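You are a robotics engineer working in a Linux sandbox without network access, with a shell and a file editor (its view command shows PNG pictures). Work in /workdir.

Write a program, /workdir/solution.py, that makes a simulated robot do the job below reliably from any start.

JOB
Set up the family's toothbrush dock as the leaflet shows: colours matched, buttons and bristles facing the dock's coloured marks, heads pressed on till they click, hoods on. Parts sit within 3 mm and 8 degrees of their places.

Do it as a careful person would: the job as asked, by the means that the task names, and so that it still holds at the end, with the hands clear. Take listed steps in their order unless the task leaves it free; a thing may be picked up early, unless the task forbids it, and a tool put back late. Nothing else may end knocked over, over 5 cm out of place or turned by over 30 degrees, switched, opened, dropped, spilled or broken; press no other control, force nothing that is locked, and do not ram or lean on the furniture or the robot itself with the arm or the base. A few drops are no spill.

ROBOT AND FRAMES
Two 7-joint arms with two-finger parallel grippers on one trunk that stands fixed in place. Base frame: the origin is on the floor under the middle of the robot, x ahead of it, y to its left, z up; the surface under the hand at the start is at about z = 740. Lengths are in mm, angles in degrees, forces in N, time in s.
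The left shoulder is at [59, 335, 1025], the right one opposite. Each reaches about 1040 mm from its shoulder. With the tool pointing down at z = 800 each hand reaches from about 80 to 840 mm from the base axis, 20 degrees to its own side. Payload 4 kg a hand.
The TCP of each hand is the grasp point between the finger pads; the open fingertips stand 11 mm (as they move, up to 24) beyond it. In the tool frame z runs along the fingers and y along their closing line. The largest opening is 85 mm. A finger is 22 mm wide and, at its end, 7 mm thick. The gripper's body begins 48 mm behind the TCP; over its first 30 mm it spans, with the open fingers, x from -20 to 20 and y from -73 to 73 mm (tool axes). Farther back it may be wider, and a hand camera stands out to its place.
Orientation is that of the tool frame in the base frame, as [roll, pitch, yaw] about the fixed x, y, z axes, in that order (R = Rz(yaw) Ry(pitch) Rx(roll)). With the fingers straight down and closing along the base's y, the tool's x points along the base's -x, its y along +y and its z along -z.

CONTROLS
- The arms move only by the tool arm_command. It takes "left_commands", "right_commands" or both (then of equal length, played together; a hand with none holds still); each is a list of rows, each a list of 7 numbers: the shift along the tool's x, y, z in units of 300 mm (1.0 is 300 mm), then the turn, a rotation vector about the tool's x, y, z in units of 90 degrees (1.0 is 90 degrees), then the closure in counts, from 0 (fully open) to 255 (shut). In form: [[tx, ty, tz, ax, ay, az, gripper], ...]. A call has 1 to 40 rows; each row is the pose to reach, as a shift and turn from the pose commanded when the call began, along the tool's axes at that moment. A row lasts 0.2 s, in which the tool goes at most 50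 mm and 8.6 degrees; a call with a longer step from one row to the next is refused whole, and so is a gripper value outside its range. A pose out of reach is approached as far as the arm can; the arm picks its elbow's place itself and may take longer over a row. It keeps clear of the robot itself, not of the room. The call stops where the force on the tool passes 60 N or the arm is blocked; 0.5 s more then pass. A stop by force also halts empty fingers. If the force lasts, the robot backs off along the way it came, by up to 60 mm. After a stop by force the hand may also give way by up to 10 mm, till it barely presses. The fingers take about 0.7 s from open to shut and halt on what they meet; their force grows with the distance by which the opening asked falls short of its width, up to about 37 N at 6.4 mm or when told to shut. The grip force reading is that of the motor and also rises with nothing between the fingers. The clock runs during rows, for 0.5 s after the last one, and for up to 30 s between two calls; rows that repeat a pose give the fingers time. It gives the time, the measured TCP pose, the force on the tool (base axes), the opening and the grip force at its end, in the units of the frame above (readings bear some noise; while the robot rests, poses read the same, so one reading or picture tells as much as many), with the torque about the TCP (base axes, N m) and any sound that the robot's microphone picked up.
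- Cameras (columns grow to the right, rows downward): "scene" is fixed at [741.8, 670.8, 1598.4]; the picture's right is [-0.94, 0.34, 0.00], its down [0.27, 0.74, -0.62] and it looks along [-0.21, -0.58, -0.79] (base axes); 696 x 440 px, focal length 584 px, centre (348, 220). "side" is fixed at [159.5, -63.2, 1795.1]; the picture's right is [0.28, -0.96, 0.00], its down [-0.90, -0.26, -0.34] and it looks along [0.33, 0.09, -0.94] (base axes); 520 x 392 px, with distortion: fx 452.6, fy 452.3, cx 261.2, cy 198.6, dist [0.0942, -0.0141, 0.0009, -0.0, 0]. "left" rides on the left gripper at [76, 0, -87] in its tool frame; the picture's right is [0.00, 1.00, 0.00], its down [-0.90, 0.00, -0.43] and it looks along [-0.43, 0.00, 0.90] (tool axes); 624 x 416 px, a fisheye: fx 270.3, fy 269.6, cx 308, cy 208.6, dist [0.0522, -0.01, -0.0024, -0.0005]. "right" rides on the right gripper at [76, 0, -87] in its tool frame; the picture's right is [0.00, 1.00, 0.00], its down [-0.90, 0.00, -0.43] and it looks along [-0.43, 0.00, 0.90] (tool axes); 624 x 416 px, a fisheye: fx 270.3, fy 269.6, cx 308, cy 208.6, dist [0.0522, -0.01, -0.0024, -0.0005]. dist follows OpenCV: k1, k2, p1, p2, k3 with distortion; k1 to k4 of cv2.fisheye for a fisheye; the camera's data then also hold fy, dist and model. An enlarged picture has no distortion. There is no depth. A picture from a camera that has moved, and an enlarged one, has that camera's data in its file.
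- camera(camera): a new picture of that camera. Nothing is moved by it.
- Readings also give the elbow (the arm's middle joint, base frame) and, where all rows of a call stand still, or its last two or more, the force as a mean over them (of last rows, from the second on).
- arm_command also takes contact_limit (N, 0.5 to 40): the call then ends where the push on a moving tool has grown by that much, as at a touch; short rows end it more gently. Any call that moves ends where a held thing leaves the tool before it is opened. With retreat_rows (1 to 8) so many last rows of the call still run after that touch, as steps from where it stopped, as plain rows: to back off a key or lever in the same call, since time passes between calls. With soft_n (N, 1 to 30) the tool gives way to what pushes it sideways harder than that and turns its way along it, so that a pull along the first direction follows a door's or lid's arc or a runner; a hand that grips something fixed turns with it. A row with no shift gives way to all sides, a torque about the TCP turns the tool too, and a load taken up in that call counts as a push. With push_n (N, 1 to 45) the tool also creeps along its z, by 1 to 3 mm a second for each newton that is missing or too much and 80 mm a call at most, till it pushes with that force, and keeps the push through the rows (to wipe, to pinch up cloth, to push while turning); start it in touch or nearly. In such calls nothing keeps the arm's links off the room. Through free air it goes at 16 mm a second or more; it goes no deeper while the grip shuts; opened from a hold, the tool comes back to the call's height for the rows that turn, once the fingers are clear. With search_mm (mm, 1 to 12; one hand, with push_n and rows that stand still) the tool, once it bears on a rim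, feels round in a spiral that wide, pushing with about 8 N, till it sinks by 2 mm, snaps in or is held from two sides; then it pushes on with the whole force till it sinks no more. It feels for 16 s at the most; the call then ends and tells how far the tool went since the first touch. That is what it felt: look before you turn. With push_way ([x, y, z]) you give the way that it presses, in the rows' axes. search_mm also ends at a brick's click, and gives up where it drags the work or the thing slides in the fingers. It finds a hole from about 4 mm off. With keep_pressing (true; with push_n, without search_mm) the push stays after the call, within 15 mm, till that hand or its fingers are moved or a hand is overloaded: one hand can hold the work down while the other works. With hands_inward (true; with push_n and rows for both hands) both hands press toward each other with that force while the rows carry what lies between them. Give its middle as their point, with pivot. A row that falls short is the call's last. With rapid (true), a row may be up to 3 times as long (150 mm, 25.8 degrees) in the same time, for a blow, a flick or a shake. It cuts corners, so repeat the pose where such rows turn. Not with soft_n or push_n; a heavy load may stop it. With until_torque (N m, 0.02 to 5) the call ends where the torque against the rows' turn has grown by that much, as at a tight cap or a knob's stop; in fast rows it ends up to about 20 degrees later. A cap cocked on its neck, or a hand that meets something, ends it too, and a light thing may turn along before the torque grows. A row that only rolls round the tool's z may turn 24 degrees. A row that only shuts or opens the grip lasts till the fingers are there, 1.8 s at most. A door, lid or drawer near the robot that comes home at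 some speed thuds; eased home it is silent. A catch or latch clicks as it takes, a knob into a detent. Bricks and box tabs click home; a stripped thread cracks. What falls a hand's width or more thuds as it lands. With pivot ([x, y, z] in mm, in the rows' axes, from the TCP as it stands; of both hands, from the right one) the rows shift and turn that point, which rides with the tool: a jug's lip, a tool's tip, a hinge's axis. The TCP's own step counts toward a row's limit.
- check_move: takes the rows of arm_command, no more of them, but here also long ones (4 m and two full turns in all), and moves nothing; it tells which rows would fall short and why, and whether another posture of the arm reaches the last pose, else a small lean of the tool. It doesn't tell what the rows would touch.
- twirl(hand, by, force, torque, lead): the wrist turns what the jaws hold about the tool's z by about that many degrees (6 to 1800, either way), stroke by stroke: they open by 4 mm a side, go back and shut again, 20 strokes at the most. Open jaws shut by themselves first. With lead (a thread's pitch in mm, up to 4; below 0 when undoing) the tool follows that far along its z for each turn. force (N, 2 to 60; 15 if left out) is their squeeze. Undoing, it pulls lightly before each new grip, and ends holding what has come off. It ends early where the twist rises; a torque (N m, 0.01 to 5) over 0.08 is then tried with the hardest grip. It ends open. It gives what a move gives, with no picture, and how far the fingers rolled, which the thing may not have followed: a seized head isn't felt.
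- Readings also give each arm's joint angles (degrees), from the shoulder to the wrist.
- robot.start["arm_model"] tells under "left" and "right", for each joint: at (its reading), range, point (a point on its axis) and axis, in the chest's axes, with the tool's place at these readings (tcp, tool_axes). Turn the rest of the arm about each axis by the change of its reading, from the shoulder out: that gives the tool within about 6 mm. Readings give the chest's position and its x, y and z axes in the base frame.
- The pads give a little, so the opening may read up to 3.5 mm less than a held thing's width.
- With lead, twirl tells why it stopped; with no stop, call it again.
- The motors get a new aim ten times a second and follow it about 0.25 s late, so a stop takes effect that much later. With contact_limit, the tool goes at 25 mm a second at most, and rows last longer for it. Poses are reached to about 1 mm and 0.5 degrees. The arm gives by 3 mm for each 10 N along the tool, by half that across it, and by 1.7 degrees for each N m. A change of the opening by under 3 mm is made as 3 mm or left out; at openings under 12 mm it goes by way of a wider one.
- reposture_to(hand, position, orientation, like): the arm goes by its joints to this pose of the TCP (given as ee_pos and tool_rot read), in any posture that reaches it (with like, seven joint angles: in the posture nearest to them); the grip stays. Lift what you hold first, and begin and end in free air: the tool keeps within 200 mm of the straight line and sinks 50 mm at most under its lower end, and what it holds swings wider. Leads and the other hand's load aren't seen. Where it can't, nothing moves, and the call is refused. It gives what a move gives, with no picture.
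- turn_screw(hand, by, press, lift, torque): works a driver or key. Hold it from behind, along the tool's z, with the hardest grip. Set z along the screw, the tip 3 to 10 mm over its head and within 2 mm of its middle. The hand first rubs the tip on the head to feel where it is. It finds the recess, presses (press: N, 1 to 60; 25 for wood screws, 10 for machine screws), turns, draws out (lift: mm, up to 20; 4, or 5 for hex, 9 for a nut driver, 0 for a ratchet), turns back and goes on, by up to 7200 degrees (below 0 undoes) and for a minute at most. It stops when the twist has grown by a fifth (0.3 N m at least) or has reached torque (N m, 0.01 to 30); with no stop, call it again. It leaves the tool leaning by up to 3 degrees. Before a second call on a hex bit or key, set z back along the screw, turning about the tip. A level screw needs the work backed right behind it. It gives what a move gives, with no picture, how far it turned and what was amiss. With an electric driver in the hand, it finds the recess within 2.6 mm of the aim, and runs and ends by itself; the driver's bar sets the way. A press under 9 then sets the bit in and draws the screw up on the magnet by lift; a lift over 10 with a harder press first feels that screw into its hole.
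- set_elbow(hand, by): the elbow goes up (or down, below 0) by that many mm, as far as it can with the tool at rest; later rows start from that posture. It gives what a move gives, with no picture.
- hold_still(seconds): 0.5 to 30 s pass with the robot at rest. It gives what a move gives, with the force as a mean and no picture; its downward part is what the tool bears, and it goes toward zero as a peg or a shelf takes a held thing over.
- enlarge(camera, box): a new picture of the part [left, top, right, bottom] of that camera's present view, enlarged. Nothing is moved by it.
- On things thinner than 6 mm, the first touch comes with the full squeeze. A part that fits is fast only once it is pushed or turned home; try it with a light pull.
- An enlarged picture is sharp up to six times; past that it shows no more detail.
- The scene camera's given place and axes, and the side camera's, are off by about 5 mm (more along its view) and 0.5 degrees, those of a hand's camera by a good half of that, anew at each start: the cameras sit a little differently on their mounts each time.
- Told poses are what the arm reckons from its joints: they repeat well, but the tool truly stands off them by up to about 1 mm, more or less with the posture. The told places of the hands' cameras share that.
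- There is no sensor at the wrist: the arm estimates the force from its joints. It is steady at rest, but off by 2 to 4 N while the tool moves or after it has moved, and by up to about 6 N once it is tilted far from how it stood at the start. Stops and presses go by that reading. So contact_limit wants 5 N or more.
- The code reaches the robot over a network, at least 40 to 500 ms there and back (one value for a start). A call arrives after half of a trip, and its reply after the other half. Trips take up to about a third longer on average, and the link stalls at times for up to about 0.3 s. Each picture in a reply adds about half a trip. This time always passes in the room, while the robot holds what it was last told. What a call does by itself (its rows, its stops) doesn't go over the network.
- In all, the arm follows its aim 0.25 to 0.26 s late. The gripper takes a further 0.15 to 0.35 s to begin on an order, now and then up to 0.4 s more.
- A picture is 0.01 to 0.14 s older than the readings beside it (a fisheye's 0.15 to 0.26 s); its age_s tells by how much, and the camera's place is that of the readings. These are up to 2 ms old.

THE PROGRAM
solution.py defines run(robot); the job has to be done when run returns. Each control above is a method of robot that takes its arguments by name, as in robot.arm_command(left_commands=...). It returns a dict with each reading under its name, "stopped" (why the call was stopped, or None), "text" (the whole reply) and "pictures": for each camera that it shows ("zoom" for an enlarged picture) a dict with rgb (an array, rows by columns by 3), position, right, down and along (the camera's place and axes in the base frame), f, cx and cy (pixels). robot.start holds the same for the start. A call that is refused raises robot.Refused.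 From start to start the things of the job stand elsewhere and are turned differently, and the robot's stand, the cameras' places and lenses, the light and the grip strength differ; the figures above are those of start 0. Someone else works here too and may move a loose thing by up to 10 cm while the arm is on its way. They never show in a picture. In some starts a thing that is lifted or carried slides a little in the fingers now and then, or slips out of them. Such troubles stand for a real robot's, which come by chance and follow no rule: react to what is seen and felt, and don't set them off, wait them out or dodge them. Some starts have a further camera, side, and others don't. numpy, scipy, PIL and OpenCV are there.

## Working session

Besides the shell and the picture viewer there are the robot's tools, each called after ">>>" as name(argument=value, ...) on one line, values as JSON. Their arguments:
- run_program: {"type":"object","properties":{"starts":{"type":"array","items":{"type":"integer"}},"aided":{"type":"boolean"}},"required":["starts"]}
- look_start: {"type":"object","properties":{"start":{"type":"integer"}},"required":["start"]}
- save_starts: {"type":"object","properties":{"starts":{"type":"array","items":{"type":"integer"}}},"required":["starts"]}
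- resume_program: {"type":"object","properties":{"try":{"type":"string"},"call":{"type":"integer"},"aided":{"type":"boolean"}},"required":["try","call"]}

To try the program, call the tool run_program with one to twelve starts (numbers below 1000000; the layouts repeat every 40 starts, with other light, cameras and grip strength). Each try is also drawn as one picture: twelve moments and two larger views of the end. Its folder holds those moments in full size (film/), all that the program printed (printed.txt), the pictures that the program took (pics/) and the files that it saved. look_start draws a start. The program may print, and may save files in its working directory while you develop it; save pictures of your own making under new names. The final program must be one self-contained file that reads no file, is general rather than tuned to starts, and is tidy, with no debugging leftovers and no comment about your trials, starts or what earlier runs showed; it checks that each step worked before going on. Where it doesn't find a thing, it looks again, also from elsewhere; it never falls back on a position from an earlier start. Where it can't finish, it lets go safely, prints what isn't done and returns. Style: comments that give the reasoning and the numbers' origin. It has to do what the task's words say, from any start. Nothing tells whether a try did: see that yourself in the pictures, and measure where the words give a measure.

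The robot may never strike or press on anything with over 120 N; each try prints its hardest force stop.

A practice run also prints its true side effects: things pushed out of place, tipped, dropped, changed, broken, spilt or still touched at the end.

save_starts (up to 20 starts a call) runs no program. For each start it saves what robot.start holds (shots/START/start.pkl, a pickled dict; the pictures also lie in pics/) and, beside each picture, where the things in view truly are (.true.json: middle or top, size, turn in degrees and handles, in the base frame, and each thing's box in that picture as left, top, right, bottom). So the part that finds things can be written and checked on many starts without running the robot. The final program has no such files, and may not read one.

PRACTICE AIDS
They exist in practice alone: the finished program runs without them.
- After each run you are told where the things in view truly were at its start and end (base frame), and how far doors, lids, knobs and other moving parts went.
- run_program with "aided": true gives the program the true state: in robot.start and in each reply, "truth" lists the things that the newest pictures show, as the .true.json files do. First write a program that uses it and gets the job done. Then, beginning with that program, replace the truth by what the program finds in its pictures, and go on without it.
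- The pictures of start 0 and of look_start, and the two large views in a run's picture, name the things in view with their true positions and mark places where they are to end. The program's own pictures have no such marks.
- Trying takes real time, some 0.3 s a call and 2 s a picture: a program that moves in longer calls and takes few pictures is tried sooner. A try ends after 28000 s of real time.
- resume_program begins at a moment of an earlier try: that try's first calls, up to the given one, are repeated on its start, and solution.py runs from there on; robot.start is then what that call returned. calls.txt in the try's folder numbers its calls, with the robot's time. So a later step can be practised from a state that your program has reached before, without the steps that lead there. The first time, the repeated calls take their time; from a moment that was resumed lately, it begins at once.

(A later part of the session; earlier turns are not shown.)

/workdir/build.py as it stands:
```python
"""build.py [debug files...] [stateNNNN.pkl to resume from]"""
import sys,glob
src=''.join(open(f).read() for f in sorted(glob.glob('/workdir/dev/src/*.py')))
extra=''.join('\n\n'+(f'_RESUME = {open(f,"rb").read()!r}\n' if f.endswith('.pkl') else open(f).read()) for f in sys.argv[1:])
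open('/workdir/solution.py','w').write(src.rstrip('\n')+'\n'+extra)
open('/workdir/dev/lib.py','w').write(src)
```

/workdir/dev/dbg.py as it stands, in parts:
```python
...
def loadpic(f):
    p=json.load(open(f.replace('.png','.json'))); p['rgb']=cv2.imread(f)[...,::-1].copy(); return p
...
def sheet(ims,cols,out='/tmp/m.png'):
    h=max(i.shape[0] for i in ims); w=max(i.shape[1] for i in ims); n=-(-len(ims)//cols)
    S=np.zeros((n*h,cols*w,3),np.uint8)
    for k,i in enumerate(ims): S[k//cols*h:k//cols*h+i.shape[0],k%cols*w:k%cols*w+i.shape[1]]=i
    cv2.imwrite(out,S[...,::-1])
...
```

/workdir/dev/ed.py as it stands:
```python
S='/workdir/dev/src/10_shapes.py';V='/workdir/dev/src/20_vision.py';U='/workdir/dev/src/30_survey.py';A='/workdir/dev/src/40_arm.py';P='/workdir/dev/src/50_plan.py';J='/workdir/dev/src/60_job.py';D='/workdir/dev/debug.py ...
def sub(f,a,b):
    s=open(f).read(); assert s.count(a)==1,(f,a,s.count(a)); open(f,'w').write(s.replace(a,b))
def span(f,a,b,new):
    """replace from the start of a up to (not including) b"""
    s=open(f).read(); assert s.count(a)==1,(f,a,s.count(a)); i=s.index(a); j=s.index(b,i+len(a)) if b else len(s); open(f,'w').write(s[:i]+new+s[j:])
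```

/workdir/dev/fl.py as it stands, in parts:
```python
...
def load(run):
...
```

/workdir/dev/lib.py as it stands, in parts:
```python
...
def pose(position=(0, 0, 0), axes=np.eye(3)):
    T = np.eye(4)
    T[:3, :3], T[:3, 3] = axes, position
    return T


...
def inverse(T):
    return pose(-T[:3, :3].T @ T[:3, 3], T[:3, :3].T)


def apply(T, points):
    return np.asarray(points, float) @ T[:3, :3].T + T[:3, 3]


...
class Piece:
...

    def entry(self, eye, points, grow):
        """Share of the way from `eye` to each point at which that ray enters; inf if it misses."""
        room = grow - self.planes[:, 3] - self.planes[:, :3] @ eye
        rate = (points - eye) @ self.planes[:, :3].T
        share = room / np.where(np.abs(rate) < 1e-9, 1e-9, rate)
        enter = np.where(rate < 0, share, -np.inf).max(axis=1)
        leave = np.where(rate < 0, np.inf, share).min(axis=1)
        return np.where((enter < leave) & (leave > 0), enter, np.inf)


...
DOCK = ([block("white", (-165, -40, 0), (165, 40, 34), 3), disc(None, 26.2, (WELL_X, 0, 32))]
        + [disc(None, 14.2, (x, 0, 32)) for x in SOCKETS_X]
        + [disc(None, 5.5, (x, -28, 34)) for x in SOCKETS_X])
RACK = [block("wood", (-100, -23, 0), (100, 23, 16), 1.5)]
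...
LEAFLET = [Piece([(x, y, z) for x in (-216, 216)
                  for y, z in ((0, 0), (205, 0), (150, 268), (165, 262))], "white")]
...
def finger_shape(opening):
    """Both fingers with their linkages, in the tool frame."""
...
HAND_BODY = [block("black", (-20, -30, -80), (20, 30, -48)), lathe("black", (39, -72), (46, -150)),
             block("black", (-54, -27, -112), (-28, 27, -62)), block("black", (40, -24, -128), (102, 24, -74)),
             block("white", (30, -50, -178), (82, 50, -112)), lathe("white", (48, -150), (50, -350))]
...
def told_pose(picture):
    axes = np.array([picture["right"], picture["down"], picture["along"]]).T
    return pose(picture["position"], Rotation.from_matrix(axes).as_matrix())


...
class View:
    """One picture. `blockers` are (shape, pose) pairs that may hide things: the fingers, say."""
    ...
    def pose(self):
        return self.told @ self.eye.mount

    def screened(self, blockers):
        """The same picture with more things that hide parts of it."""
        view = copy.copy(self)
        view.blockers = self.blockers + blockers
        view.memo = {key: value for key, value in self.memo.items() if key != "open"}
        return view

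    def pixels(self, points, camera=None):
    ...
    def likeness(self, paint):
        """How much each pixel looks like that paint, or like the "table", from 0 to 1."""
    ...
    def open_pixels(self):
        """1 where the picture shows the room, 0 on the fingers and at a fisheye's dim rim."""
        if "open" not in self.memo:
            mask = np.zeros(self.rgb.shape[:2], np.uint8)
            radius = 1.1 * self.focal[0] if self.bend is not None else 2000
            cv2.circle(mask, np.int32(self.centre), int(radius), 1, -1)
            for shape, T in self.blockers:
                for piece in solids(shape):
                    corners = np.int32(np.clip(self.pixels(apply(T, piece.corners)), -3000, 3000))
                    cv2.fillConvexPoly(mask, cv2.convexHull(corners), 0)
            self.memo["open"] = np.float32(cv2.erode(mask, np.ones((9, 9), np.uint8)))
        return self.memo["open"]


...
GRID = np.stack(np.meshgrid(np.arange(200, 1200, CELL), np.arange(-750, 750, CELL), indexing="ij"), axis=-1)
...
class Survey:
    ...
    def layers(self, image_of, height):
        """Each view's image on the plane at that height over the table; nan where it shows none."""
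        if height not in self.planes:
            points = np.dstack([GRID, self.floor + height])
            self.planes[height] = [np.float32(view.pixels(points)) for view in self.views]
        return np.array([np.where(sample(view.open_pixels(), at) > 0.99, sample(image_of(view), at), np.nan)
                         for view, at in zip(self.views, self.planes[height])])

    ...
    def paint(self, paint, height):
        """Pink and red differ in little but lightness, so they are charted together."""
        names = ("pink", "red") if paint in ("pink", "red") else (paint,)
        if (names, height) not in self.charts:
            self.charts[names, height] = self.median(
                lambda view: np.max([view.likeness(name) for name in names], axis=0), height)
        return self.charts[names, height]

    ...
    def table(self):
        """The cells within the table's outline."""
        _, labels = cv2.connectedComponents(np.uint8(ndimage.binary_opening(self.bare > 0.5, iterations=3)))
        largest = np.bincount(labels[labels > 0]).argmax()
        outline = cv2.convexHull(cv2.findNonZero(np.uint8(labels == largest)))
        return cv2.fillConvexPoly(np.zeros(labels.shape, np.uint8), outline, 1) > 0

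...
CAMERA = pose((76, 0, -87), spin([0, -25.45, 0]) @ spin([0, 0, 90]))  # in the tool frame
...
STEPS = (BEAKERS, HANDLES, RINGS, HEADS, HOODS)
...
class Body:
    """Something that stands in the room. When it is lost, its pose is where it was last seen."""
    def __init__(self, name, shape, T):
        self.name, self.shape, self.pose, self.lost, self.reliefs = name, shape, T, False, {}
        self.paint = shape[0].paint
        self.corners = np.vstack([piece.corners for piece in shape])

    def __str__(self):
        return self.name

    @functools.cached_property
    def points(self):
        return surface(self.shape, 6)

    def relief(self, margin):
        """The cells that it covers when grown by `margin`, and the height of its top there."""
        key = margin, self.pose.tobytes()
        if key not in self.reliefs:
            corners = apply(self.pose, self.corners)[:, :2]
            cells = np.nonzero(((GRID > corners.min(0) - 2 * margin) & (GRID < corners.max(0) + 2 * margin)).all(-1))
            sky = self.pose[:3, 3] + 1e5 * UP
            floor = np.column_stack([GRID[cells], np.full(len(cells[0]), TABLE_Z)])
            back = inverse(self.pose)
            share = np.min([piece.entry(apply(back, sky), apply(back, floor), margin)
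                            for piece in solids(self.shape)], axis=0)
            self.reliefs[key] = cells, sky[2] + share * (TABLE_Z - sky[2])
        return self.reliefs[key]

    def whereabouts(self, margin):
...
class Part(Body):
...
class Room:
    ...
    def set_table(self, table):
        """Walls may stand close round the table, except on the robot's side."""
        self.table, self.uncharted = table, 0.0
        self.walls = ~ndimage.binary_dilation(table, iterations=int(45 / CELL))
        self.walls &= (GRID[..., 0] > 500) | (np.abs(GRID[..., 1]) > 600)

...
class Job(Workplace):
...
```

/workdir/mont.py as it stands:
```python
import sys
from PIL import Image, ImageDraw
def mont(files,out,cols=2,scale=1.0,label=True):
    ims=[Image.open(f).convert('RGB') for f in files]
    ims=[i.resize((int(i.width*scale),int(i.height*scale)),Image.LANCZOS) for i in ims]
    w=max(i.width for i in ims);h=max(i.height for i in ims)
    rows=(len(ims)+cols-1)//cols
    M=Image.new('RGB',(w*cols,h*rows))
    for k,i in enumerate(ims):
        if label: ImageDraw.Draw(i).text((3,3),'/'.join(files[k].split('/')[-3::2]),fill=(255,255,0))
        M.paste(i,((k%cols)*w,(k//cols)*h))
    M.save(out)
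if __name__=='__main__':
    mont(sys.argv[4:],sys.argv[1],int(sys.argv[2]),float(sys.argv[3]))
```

>>> run_program(starts=[2,3], aided=true)

```text
start 2: the program ran to its end; ended at 1144 s after 707 calls; force stops 0; side effects: none; picture: runs/016_start2/film.png
truly, at the start (base frame, mm): toothbrush dock middle [631.0, -14.0, 757.0], turned -83.0 degrees; rinsing beaker middle [636.0, -401.0, 780.0], turned -147.0 degrees; teal toothbrush handle middle [691.0, 324.0, 825.0], turned -105.0 degrees; teal collar ring middle [533.0, -85.0, 744.0], turned -49.0 degrees; bristle hood middle [535.0, 126.0, 754.0], turned -39.0 degrees; pink toothbrush handle middle [481.0, 346.0, 825.0], turned -126.0 degrees; pink collar ring middle [779.0, 119.0, 744.0], turned -23.0 degrees; bristle hood middle [490.0, -449.0, 754.0], turned -67.0 degrees; yellow toothbrush handle middle [759.0, 235.0, 825.0], turned -39.0 degrees; yellow collar ring middle [763.0, 69.0, 744.0], turned -87.0 degrees; bristle hood middle [545.0, -469.0, 754.0], turned 154.0 degrees; red toothbrush handle middle [547.0, 273.0, 825.0], turned -101.0 degrees; red collar ring middle [508.0, 202.0, 744.0], turned -111.0 degrees; bristle hood middle [498.0, -43.0, 754.0], turned -49.0 degrees; toothbrush head middle [507.0, -238.0, 793.0], turned -80.0 degrees; toothbrush head middle [516.0, -287.0, 793.0], turned -80.0 degrees
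truly, at the end (base frame, mm): toothbrush dock middle [631.0, -14.0, 757.0], turned -83.0 degrees; rinsing beaker middle [646.0, -132.0, 802.0], turned 132.0 degrees; teal toothbrush handle middle [616.0, 121.0, 833.0], turned -82.0 degrees; teal collar ring middle [616.0, 121.0, 893.0], turned -133.0 degrees; bristle hood middle [619.0, 61.0, 961.0], turned -84.0 degrees; pink toothbrush handle middle [623.0, 61.0, 833.0], turned -83.0 degrees; pink collar ring middle [623.0, 61.0, 893.0], turned -86.0 degrees; bristle hood middle [611.0, 119.0, 961.0], turned -84.0 degrees; yellow toothbrush handle middle [630.0, 1.0, 833.0], turned -84.0 degrees; yellow collar ring middle [630.0, 1.0, 893.0], turned -141.0 degrees; bristle hood middle [632.0, -59.0, 961.0], turned 96.0 degrees; red toothbrush handle middle [637.0, -59.0, 833.0], turned -84.0 degrees; red collar ring middle [637.0, -59.0, 893.0], turned -75.0 degrees; bristle hood middle [625.0, 1.0, 961.0], turned 98.0 degrees; toothbrush head middle [620.0, 61.0, 935.0], turned -84.0 degrees; toothbrush head middle [613.0, 120.0, 935.0], turned -84.0 degrees
Setback: the teal handle slipped out of the fingers.
Setback: the pink collar ring didn't sit right.
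Setback: the pink collar ring didn't sit right.
Setback: the pink collar ring didn't sit right.
Setback: the beaker didn't sit right.
The dock is set up.

start 3: the program ran to its end; ended at 929 s after 487 calls; force stops 0; side effects: none; picture: runs/016_start3/film.png
truly, at the start (base frame, mm): toothbrush dock middle [643.0, -19.0, 757.0], turned -90.0 degrees; rinsing beaker middle [457.0, -244.0, 780.0], turned 151.0 degrees; teal toothbrush handle middle [736.0, 235.0, 825.0], turned -99.0 degrees; teal collar ring middle [532.0, 11.0, 744.0], turned 104.0 degrees; bristle hood middle [557.0, -158.0, 754.0], turned -77.0 degrees; pink toothbrush handle middle [478.0, 395.0, 825.0], turned -133.0 degrees; pink collar ring middle [791.0, 119.0, 744.0], turned -172.0 degrees; bristle hood middle [765.0, -71.0, 754.0], turned -66.0 degrees; yellow toothbrush handle middle [753.0, 297.0, 825.0], turned -70.0 degrees; yellow collar ring middle [572.0, 318.0, 744.0], turned 96.0 degrees; bristle hood middle [469.0, 113.0, 754.0], turned 159.0 degrees; red toothbrush handle middle [530.0, 227.0, 825.0], turned -105.0 degrees; red collar ring middle [468.0, -20.0, 744.0], turned 121.0 degrees; bristle hood middle [560.0, 74.0, 754.0], turned 15.0 degrees; toothbrush head middle [597.0, -244.0, 793.0], turned -112.0 degrees; toothbrush head middle [578.0, -290.0, 793.0], turned -112.0 degrees
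truly, at the end (base frame, mm): toothbrush dock middle [643.0, -19.0, 757.0], turned -90.0 degrees; rinsing beaker middle [643.0, -137.0, 802.0], turned 151.0 degrees; teal toothbrush handle middle [643.0, 115.0, 833.0], turned -91.0 degrees; teal collar ring middle [643.0, 116.0, 893.0], turned 28.0 degrees; bristle hood middle [557.0, -158.0, 754.0], turned -77.0 degrees; pink toothbrush handle middle [643.0, 55.0, 834.0], turned -90.0 degrees; pink collar ring middle [643.0, 55.0, 893.0], turned 135.0 degrees; bristle hood middle [765.0, -71.0, 754.0], turned -66.0 degrees; yellow toothbrush handle middle [643.0, -4.0, 833.0], turned -89.0 degrees; yellow collar ring middle [643.0, -4.0, 893.0], turned 6.0 degrees; bristle hood middle [469.0, 113.0, 754.0], turned 159.0 degrees; red toothbrush handle middle [644.0, -65.0, 833.0], turned -91.0 degrees; red collar ring middle [644.0, -65.0, 893.0], turned -144.0 degrees; bristle hood middle [560.0, 74.0, 754.0], turned 15.0 degrees; toothbrush head middle [640.0, 116.0, 935.0], turned -89.0 degrees; toothbrush head middle [641.0, -65.0, 935.0], turned -90.0 degrees
Setback: the red collar ring slipped out of the fingers.
Setback: the head slipped out of the fingers.
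Setback: no way to move the head.
Setback: no way to move the head.
Setback: no way to move the head.
Setback: no way to move the head.
Setback: no way to move the head.
Setback: no way to move the head.
Not done: pink's head, yellow's hood, pink's hood, red's hood, teal's hood.
```

```bash
cd /workdir && for r in 016_start2 016_start3; do echo == $r; grep -E "^(FIND|!!|END|Trace|CHECK)|FOUND|SETDOWN|HEARD|  off|see_on_seat" runs/$r/log.txt | sed 's/  */ /g' | awk '/^CHECK/{printf "\n%s %s %s:", $2,$3,$NF; next} /see_on_seat/{printf " %s %s", $(NF-1), $NF; next} /^ off/{printf "%s", $0; next} /HEARD/{printf "\n  %s %s %s %s", $1,$3,$6, substr($0,index($0," F["),22); next} {printf "\n%s", substr($0,1,130)}'; echo; done
```

```text
== 016_start2

beaker 118.0 75: s=0.82 e=162 s=0.80 e=155 off (-0.4 -0.9 -0.7 y-2.1 l0.6)
 SETDOWN (446.0 141.0 740.0 y15.0 l0.0) call 110
yellow handle 137:
!! SLID red handle by [-0.2 0.7 -4.4] tool [-1.4 -0.4 4.2] t0 call 154
red handle 161:
pink handle 189:
!! SETBACK the teal handle slipped out of the fingers call 206
FIND teal handle (691.6 322.9 771.7 y-104.6 l0.1) call 206 real 251
 FOUND teal handle lost=False (687.6 322.0 740.5 y-0.2 l0.2)
!! SLID teal handle by [ 0.1 0. -3.4] tool [-1.2 -0.1 3.2] t0 call 238
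teal handle 246:
yellow collar 270: s=0.92 e=152 s=0.96 e=62 s=0.92 e=60 off (-0.2 -0.3 1.7 y-1.9 l0.9)
red collar 293: s=0.92 e=128 s=0.85 e=37 s=0.87 e=41 off (0.2 -0.6 1.3 y-1.1 l0.4)
pink collar 317: s=0.92 e=153 s=0.62 e=24 s=0.65 e=29 off (-0.4 -1.2 2.2 y0.2 l0.6)
!! SETBACK the pink collar ring didn't sit right call 320
pink collar 340: s=0.93 e=129 s=0.98 e=52 s=0.97 e=52 off (-0.4 -1.0 2.1 y-0.9 l0.4)
!! SETBACK the pink collar ring didn't sit right call 343
pink collar 362: s=0.93 e=130 s=0.97 e=53 s=0.97 e=54 off (-0.4 -1.2 2.3 y-0.3 l0.5)
!! SETBACK the pink collar ring didn't sit right call 365
pink collar 385: s=0.94 e=133 s=0.90 e=44 s=0.89 e=43 off (-0.6 -0.5 1.7 y-1.0 l0.8)
teal collar 409: s=0.93 e=120 s=0.90 e=45 s=0.91 e=46 off (-0.4 -0.9 1.1 y1.2 l1.3)
  #442 press 978.7  F[-1.5 -1.4 26.7] J[ 
head -15.0 445: s=0.87 e=83 s=0.91 e=75 s=0.92 e=76 off (0.3 -0.4 0.4 y-2.2 l0.7)
  #475 press 979.0  F[-1.2 -0.6 21.4] J[ 
head 45.0 478: s=0.84 e=76 s=0.90 e=74 s=0.91 e=75 off (0.8 -0.8 0.4 y-2.2 l0.7)
  #512 press 979.0  F[-0.8 -0.6 22.2] J[ 
head -75.0 515: s=0.88 e=87 s=0.91 e=77 s=0.91 e=77 off (0.2 -0.0 0.4 y-1.2 l0.8)
  #541 press 977.8  F[-0.3 -1.9 14.3] J[ 
head -135.0 544: s=0.91 e=93 s=0.92 e=78 s=0.92 e=78 off (-0.7 -0.5 0.2 y-1.7 l1.0)
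!! SLID hood by [ 0.4 -1.9 1.2] tool [-1.1 0.2 -2. ] t0 call 570
hood -15.0 575: s=0.69 e=55 s=0.98 e=72 s=0.98 e=72 off (-0.1 -0.5 -0.1 y0.3 l0.4)
hood 45.0 606: s=0.64 e=42 s=0.99 e=71 s=0.98 e=70 off (0.7 -0.0 0.3 y0.9 l0.2)
hood -75.0 641: s=0.61 e=38 s=0.84 e=51 s=0.83 e=50 off (-0.4 0.8 0.3 y-0.6 l0.6)
hood -135.0 668: s=0.63 e=50 s=0.98 e=72 s=0.98 e=72 off (-0.1 -1.6 -1.1 y0.3 l0.6)
beaker 118.0 671: s=0.25 e=-57 s=0.27 e=-51 s=0.75 e=146 s=0.74 e=144 off (-2.0 -0.5 -0.0 y-2.4 l0.6)
!! SETBACK the beaker didn't sit right call 677
hood -135.0 677: s=0.66 e=56 s=0.98 e=72 s=0.98 e=72 off (-0.3 -1.8 -0.7 y0.1 l0.9)
hood -75.0 680: s=0.66 e=50 s=0.93 e=65 s=0.94 e=66 off (-0.3 0.2 0.4 y-1.6 l0.5)
hood -15.0 682: s=0.67 e=55 s=0.97 e=70 s=0.97 e=70 off (-0.0 -0.7 0.3 y0.5 l0.5)
hood 45.0 684: s=0.70 e=60 s=0.97 e=69 s=0.97 e=69 off (0.8 -0.2 0.2 y0.2 l0.3)
beaker 118.0 703: s=0.80 e=161 s=0.80 e=161 off (-0.0 -0.4 -0.0 y2.5 l0.5)
END calls 707 real 955
== 016_start3

beaker 118.0 77: s=0.74 e=132 s=0.80 e=157 off (0.1 -1.0 -0.8 y2.0 l0.5)
yellow handle 103:
pink handle 133:
red handle 159:
teal handle 193:
yellow collar 218: s=0.96 e=133 s=0.91 e=30 s=0.91 e=43 off (-0.1 -1.0 1.6 y-0.9 l1.1)
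pink collar 241: s=0.92 e=127 s=0.67 e=18 s=0.60 e=18 off (0.2 -1.2 0.3 y-1.0 l0.7)
!! SETBACK the red collar ring slipped out of the fingers call 256
FIND red collar ring (495.1 -13.9 775.8 y-24.6 l0.4) call 256 real 331
 FOUND red collar ring lost=False (454.9 -36.5 748.7 y140.6 l90.9)
teal collar 296: s=0.95 e=164 s=0.98 e=36 s=0.98 e=58 off (-0.3 -0.8 1.5 y-0.5 l0.8)
 SETDOWN (464.0 -201.0 751.7 y-86.9 l0.0) call 311
red collar 342: s=0.90 e=121 s=0.99 e=23 s=0.99 e=23 off (-0.0 -0.3 0.4 y0.7 l0.7)
  #370 press 978.1  F[-2.8 -1. 11.6] J[ 2
head -15.0 373: s=0.89 e=89 s=0.93 e=80 s=0.94 e=80 off (0.1 -0.8 0.1 y-1.1 l0.9)
  #391 carry_to_dock 1000.0  F[-0.6 0.6 0. ] J[ 33
!! SETBACK the head slipped out of the fingers call 391
FIND head (560.4 52.1 919.2 y-91.0 l0.2) call 391 real 520
!! SETBACK no place to look from call 405
 FOUND head lost=False (677.1 -48.8 750.5 y89.7 l95.6)
  #444 press 977.4  F[-2.4 -1.2 11.4] J[ 
head 45.0 447: s=0.96 e=102 s=0.90 e=76 s=0.90 e=76 off (-0.5 -0.3 0.0 y1.5 l0.9)
  #479 press 978.1  F[-1. -0.9 22.1] J[ 3
head -135.0 482: s=0.94 e=101 s=0.94 e=84 s=0.94 e=83 off (0.2 0.0 0.5 y1.2 l0.7)
!! SETBACK no way to move the head call 487
!! SETBACK no way to move the head call 487
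!! SETBACK no way to move the head call 487
!! SETBACK no way to move the head call 487
!! SETBACK no way to move the head call 487
!! SETBACK no way to move the head call 487
END calls 487 real 695
```

```bash
cd /workdir && ./lg 016_start3 "#38[0-9] . take" 75 200 | grep -v "^      #.*look_from" | sed 's/  */ /g' | cut -c1-150 | head -48; ls runs/016_start3/film | tail -3
```

```text
 #383 r take (528.3 -323.9 901.8 az-22 t20) e[ 0.1 -0.1 -0. ] w27.1 F[-0.5 -1.8 -0.7] J[ -4 22 -14 114 30 31 -54]
 fit101 likeliest (561.9 -337.0 755.9 y-111.5 l0.0)>(562.1 -337.1 755.2 y-111.1 l0.2) s=0.91 e=30
 #385 r take (555.5 -334.5 861.8 az-21 t20) e[-0.8 0.4 0.6] w27.1 F[-1.5 -0.1 -2.1] J[ -3 29 -10 112 33 25 -55]
 #386 r take (556.4 -334.7 836.3 az-21 t20) e[0.1 0.2 0.1] w27.1 F[-1.5 -0.3 -0.3] J[ -1 32 -8 113 37 21 -59]
 fit102 likeliest (562.1 -336.7 755.2 y-111.1 l0.0)>(562.3 -336.6 755.4 y-108.7 l0.1) s=0.66 e=40
 #388 r grip (556.3 -334.4 836.0 az-21 t20) e w11.9 F[-1.7 -0.3 -0.5] J[ 0 32 -6 114 38 20 -60]
 #389 r take (556.0 -334.2 861.3 az-21 t20) e[-0.3 0.4 0.2] w11.9 F[-2.7 -2.6 -0.4] J[ -3 29 -10 112 35 25 -56]
 PUT call 389
 #391 r carry_to_dock (554.1 52.0 1000.0 az-1 t20) e[-66.8 -24.4 -11.2] w2.6 F[-0.6 0.6 0. ] J[ 33 37 -22 69 31 66 -61] STOP the held thing left the t
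!! SETBACK the head slipped out of the fingers call 391
FIND head (560.4 52.1 919.2 y-91.0 l0.2) call 391 real 520
 suspects [[449.0, 675.0, 740.0], [686.0, -21.0, 740.0], [374.0, 210.0, 740.0], [374.0, -213.0, 740.0], [677.0, -6.0, 740.0], [677.0, -105.0, 740.0]] 
 #401 r park (400.8 -479.7 1031.5 az-0 t-0) e[0.8 0.3 1.5] w84.8 F[-1.8 -1.5 -0.2] J[-48 12 -30 97 6 72 17]
 elbow right J[-48 12 -30 97 6 72 17]
!! SETBACK no place to look from call 405
 fit103 identify (438.8 686.0 740.0 y-126.0 l0.0)>(439.0 686.3 739.9 y-124.8 l0.0) s=0.20 e=-57
 fit104 identify (436.8 686.0 740.0 y44.0 l0.0)>(436.2 686.3 740.2 y47.9 l0.0) s=0.19 e=-59
 fit105 identify (469.8 683.8 748.0 y180.0 l94.0)>(470.0 684.1 746.5 y-179.4 l90.4) s=0.27 e=-53
 fit106 identify (393.2 683.8 748.0 y-0.0 l94.0)>(392.8 683.8 748.4 y1.7 l96.5) s=0.30 e=-42
 fit107 identify (440.9 683.4 747.0 y-0.0 l84.3)>(444.0 686.6 741.3 y-5.0 l76.6) s=0.30 e=-42
 fit108 identify (505.7 683.8 747.0 y180.0 l84.3)>(503.9 683.6 748.0 y178.4 l89.2) s=0.26 e=-58
 fit109 identify (470.4 683.9 747.3 y-178.5 l90.8)>(470.2 683.3 749.0 y-179.3 l93.9) s=0.24 e=-67
 fit110 identify (396.5 683.5 747.3 y3.5 l90.8)>(396.8 683.5 748.5 y3.1 l91.6) s=0.18 e=-93
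 fit111 identify (388.0 683.9 747.3 y-1.5 l90.8)>(388.5 683.4 747.8 y-0.8 l93.0) s=0.25 e=-63
 fit112 identify (459.1 684.2 747.3 y-177.5 l90.8)>(459.1 684.2 746.6 y-178.0 l89.4) s=0.15 e=-109
 #415 l park (400.5 479.7 1030.9 az-0 t-0) e[ 0.5 -0.3 0.9] w85.1 F[-0.5 0.6 1. ] J[-49 12 -31 97 7 72 17]
 elbow left J[-49 12 -31 97 7 72 17]
 fit113 identify (688.1 -10.6 740.0 y174.0 l0.0)>(687.9 -10.0 740.2 y172.6 l0.0) s=0.08 e=-92
 fit114 identify (688.5 -10.2 740.0 y6.0 l0.0)>(687.9 -8.9 740.0 y13.0 l0.0) s=0.07 e=-104
 fit115 identify (676.8 -52.1 748.0 y90.0 l94.0)>(677.1 -48.8 750.5 y89.7 l95.6) s=0.83 e=36
 fit116 identify (676.8 22.1 748.0 y-90.0 l94.0)>(676.0 19.8 747.8 y-89.8 l93.9) s=0.86 e=23
 fit117 identify (675.4 2.9 747.0 y-82.0 l84.3)>(674.7 4.0 747.7 y-80.6 l84.4) s=0.37 e=-6
 fit118 identify (682.3 -64.3 747.0 y94.0 l84.3)>(678.0 -60.0 746.9 y88.7 l82.1) s=0.14 e=-40
 fit119 identify (675.8 -6.9 747.3 y-86.5 l90.8)>(676.7 -13.3 749.5 y-89.5 l93.1) s=0.87 e=22
 fit120 identify (676.4 -82.8 747.3 y87.5 l90.8)>(676.8 -79.6 749.1 y89.3 l92.5) s=0.26 e=-19
 fit121 identify (675.8 -53.6 747.3 y86.5 l90.8)>(677.2 -49.6 751.3 y89.0 l93.8) s=0.78 e=23
 fit122 identify (676.8 22.2 747.3 y-95.5 l90.8)>(670.4 15.8 746.8 y-90.8 l95.2) s=0.00 e=-0
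 FOUND head lost=False (677.1 -48.8 750.5 y89.7 l95.6)
FILL head 45.0 call 419 real 582
 TAKE head (579.6 -290.0 756.0 y68.0 l0.0) right face [180. -4.7 15.2] tilt 20 spare 16 cost 1.7 goal (642.3 -63.7 898.4 y-89.9 l0.0)
 #422 r take (586.9 -286.4 882.1 az-112 t20) e[ 0.5 -0.7 0.1] w30.7 F[-3. -2.8 -0.7] J[ 18 46 8 71 11 74 -128]
 fit123 likeliest (580.3 -291.4 756.0 y-112.0 l0.0)>(580.2 -291.2 755.8 y-112.0 l0.1) s=0.94 e=45
FILL head 45.0 call 423 real 590
 TAKE head (580.2 -291.2 755.8 y-112.0 l0.0) right face [90. 0.3 12. ] tilt 10 spare 16 cost 0.3 goal (642.3 -63.7 898.4 y-89.9 l0.0)
 #426 r take (577.5 -290.2 880.9 az-22 t10) e[-0.1 -0. -0.2] w28.1 F[0. 0.2 0.1] J[ -6 34 -20 96 24 46 -48]
 fit124 likeliest (580.2 -291.2 755.8 y-112.0 l0.0)>(580.4 -291.2 756.0 y-111.0 l0.1) s=0.87 e=48
 #428 r take (578.1 -289.9 861.7 az-21 t10) e[0.3 0.3 0.4] w28.1 F[-0.8 1.1 -2.1] J[ -6 36 -19 97 25 43 -48]
 #429 r take (577.8 -290.1 835.8 az-21 t10) e[-0. 0.1 -0.5] w28.1 F[-1.2 -1.3 -0.6] J[ -4 38 -18 99 26 39 -50]
09_708s.png
10_830s.png
11_929s.png
```

View /workdir/runs/016_start3/film.png

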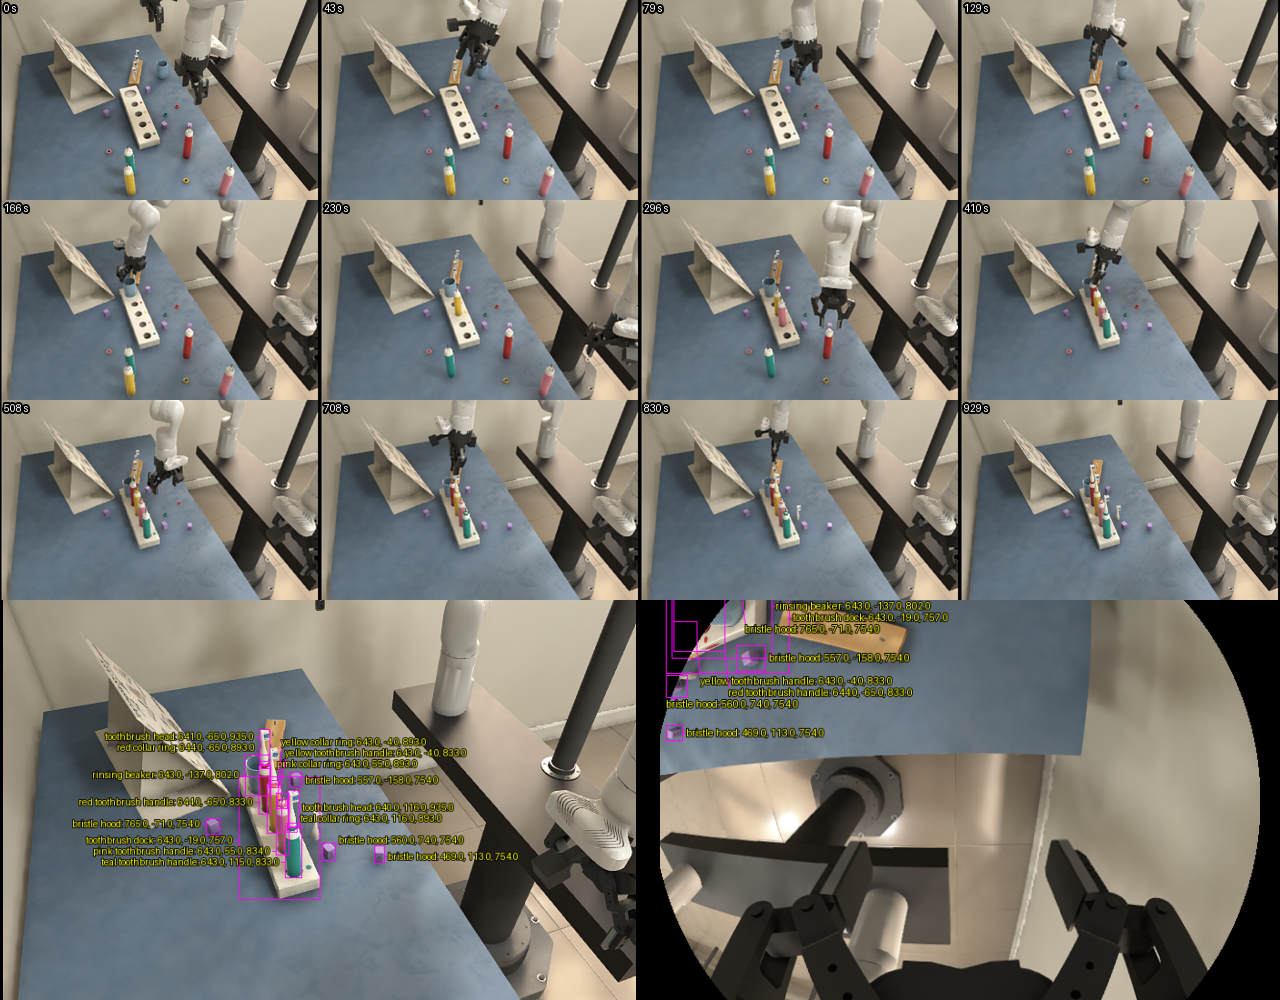

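```bash
cd /workdir && ./lg 016_start3 "FIND head" 8 150; ls runs/016_start3/pics/*.png | wc -l; grep -n -E "camera|enlarge" runs/016_start3/calls.txt | sed -n 1,400p | awk -F'[: ]+' '$2>388 && $2<402'; ls runs/016_start3/pics/ | grep png | awk 'NR>108 && NR<125' | tr '\n' ' '
```

```text
FIND head (560.4 52.1 919.2 y-91.0 l0.2) call 391 real 520
      #393 r look_from (428.0 52.1 926.5 az0 t30) e[-0.1 -0.1 -0.2] w84.8 F[-1.6  0.6  1.5] J[ 52  29 -13 102  48  46 -95]
      #396 r look_from (564.4 147.1 936.2 az0 t15) e[-0.1 -0.3 -0.1] w84.8 F[-0.7 -1.1  1.3] J[ 40  53 -22  48  31  74 -60]
      #399 r look_from (539.0 -42.9 952.8 az-0 t0) e[-0.4  0.3 -0.2] w84.8 F[-0.4  0.6  0.7] J[ 16  41 -30  69  20  74 -45]
  suspects [[449.0, 675.0, 740.0], [686.0, -21.0, 740.0], [374.0, 210.0, 740.0], [374.0, -213.0, 740.0], [677.0, -6.0, 740.0], [677.0, -105.0, 740.0]]
      #401 r park (400.8 -479.7 1031.5 az-0 t-0) e[0.8 0.3 1.5] w84.8 F[-1.8 -1.5 -0.2] J[-48  12 -30  97   6  72  17]
      elbow right J[-48  12 -30  97   6  72  17]
      #404 l look_from (408.7 601.9 873.3 az105 t-0) e[0.  0.3 0.3] w85.1 F[-1.   1.3  0.3] J[-42  30  -6 102   4  49 -70]
117
394:394 743.5 s camera
397:397 747.5 s camera
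400:400 751.5 s camera
487_zoom.png 499_zoom.png 503_zoom.png 509_zoom.png 512_zoom.png 517_zoom.png 519_zoom.png 520_zoom.png 536_zoom.png 
```

```bash
cd /workdir && ls runs/016_start3/pics/ | grep png | grep -v zoom | tr '\n' ' '; f=$(ls runs/016_start3/pics/*.png | grep -v zoom | tail -3); python3 mont.py /tmp/m.png 3 0.9 $f
```

```text
000_left.png 000_right.png 000_scene.png 000_side.png 008_right.png 012_right.png 015_right.png 019_right.png 025_left.png 028_left.png 032_left.png 035_left.png 298_right.png 301_right.png 304_right.png 440_right.png 444_right.png 447_right.png 
```

View /tmp/m.png

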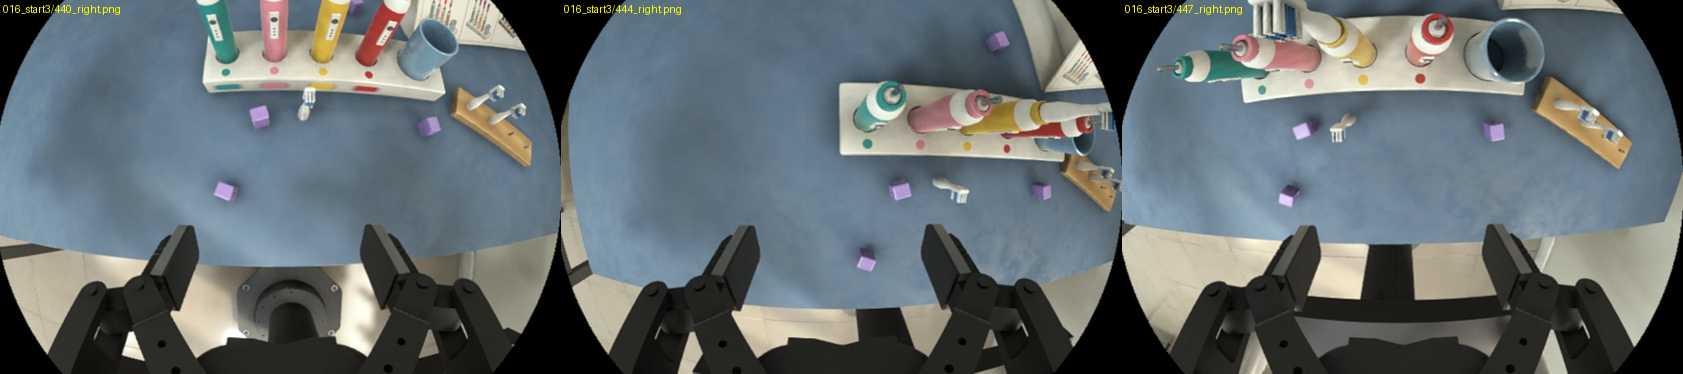

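```bash
cd /workdir/dev && cat > st.py <<'E'
"""offline job from a run's state"""
from dbg import *
import types
def fake(run,n):
    run=glob.glob(f'/workdir/runs/{run}*')[0]
    f=max(s for s in glob.glob(run+'/state*.pkl') if int(s[-8:-4])<=n); d=pickle.load(open(f,'rb'))
    st=pickle.load(open(glob.glob('/workdir/shots/*/start.pkl')[0],'rb'))
    s=Job(types.SimpleNamespace(start=st,Refused=KeyError))
    for a, v in zip(s.arms, d['arms']): a.eye.mount, a.eye.table_tint, a.shift, a.commanded, a.asked_opening = v
    s.room.set_table(np.unpackbits(d['table'])[:GRID[..., 0].size].reshape(GRID.shape[:2]) > 0); s.colours = d['colours']
    s.dock, s.rack, s.leaflet = [Body(nm, sh, v[0]) for nm, sh, v in zip(('dock','rack','leaflet'),(DOCK, RACK, LEAFLET), d['fixed'])]
    s.parts = []
    for k, c, T, more in d['parts']:
        s.parts.append(Part(STEPS[k], c, T)); vars(s.parts[-1]).update(more)
    s.room.bodies = [s.dock, s.leaflet, s.rack, *s.parts]; s.run=run
    return s
def wide(s,name):
    p=loadpic(f'{s.run}/pics/{name}.png'); arm=s.arms['left' in name]
    return View(p,arm.eye,[(finger_shape(85)+HAND_BODY[:1],told_pose(p)@inverse(CAMERA))])
def chart_im(c,box=(330,900,-550,550),k=3):
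    i0,i1,j0,j1=[int(v) for v in ((box[0]-200)/3,(box[1]-200)/3,(box[2]+750)/3,(box[3]+750)/3)]
    c=np.asarray(c,np.float32)[i0:i1,j0:j1][::-1,::-1]
    if c.ndim==2: c=np.dstack([c]*3)
    return cv2.resize(np.uint8(np.clip(c,0,1)*255),None,fx=k,fy=k,interpolation=cv2.INTER_NEAREST)
E
python3 - <<'E'
from ed import *
sub(V,'''                    corners = np.int32(np.clip(self.pixels(apply(T, piece.corners)), -3000, 3000))
                    cv2.fillConvexPoly(mask, cv2.convexHull(corners), 0)
''','''                    corners = np.int32(np.clip(self.pixels(apply(T, piece.skin)), -3000, 3000))
                    cv2.fillConvexPoly(mask, cv2.convexHull(corners), 0)
''')
sub(S,'''    def entry(self, eye''','''    @functools.cached_property
    def skin(self):
        """Points all over it. A fisheye bends straight edges, so the corners alone won't do."""
        points, spacing = [], np.clip(np.ptp(self.corners, axis=0).max() / 12, 4, 25)
        for corners in self.corners[ConvexHull(self.corners).simplices]:
            n = int(np.linalg.norm(corners - np.roll(corners, 1, axis=0), axis=1).max() / spacing) + 1
            mix = np.array([(i, j, n - i - j) for i in range(n + 1) for j in range(n + 1 - i)]) / n
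            points.append(mix @ corners)
        return np.vstack(points)

    def entry(self, eye''')
E
cd ..; python3 build.py; cat > /tmp/t2.py <<'E'
import sys; sys.path.insert(0,'/workdir/dev')
from st import *
s=fake('016_start3',391); part=[p for p in s.parts if p.lost][0]; print(part,part.pose[:3,3])
views=[wide(s,n) for n in ('440_right','444_right','447_right')]
t=time.time()
known=[(b.shape,b.pose) for b in s.room.bodies if not b.lost]
sv=Survey([v.screened(known) for v in views])
L=sv.layers(lambda v:1-v.likeness('table'),5); n=np.isfinite(L).sum(0)
mn=np.where(n>0,np.nan_to_num(L,nan=1).min(0),0)
print(time.time()-t)
sheet([chart_im(np.dstack([mn*(n>=1),mn*(n>=2),0.3*(n==0)+mn*(n>=2)])*(0.3+0.7*s.room.table[...,None]),k=2),chart_im(sv.paint('white',5),k=2)],2)
E
python3 /tmp/t2.py
```

```text
head [560.38  52.1  919.23]
0.33952784538269043
```

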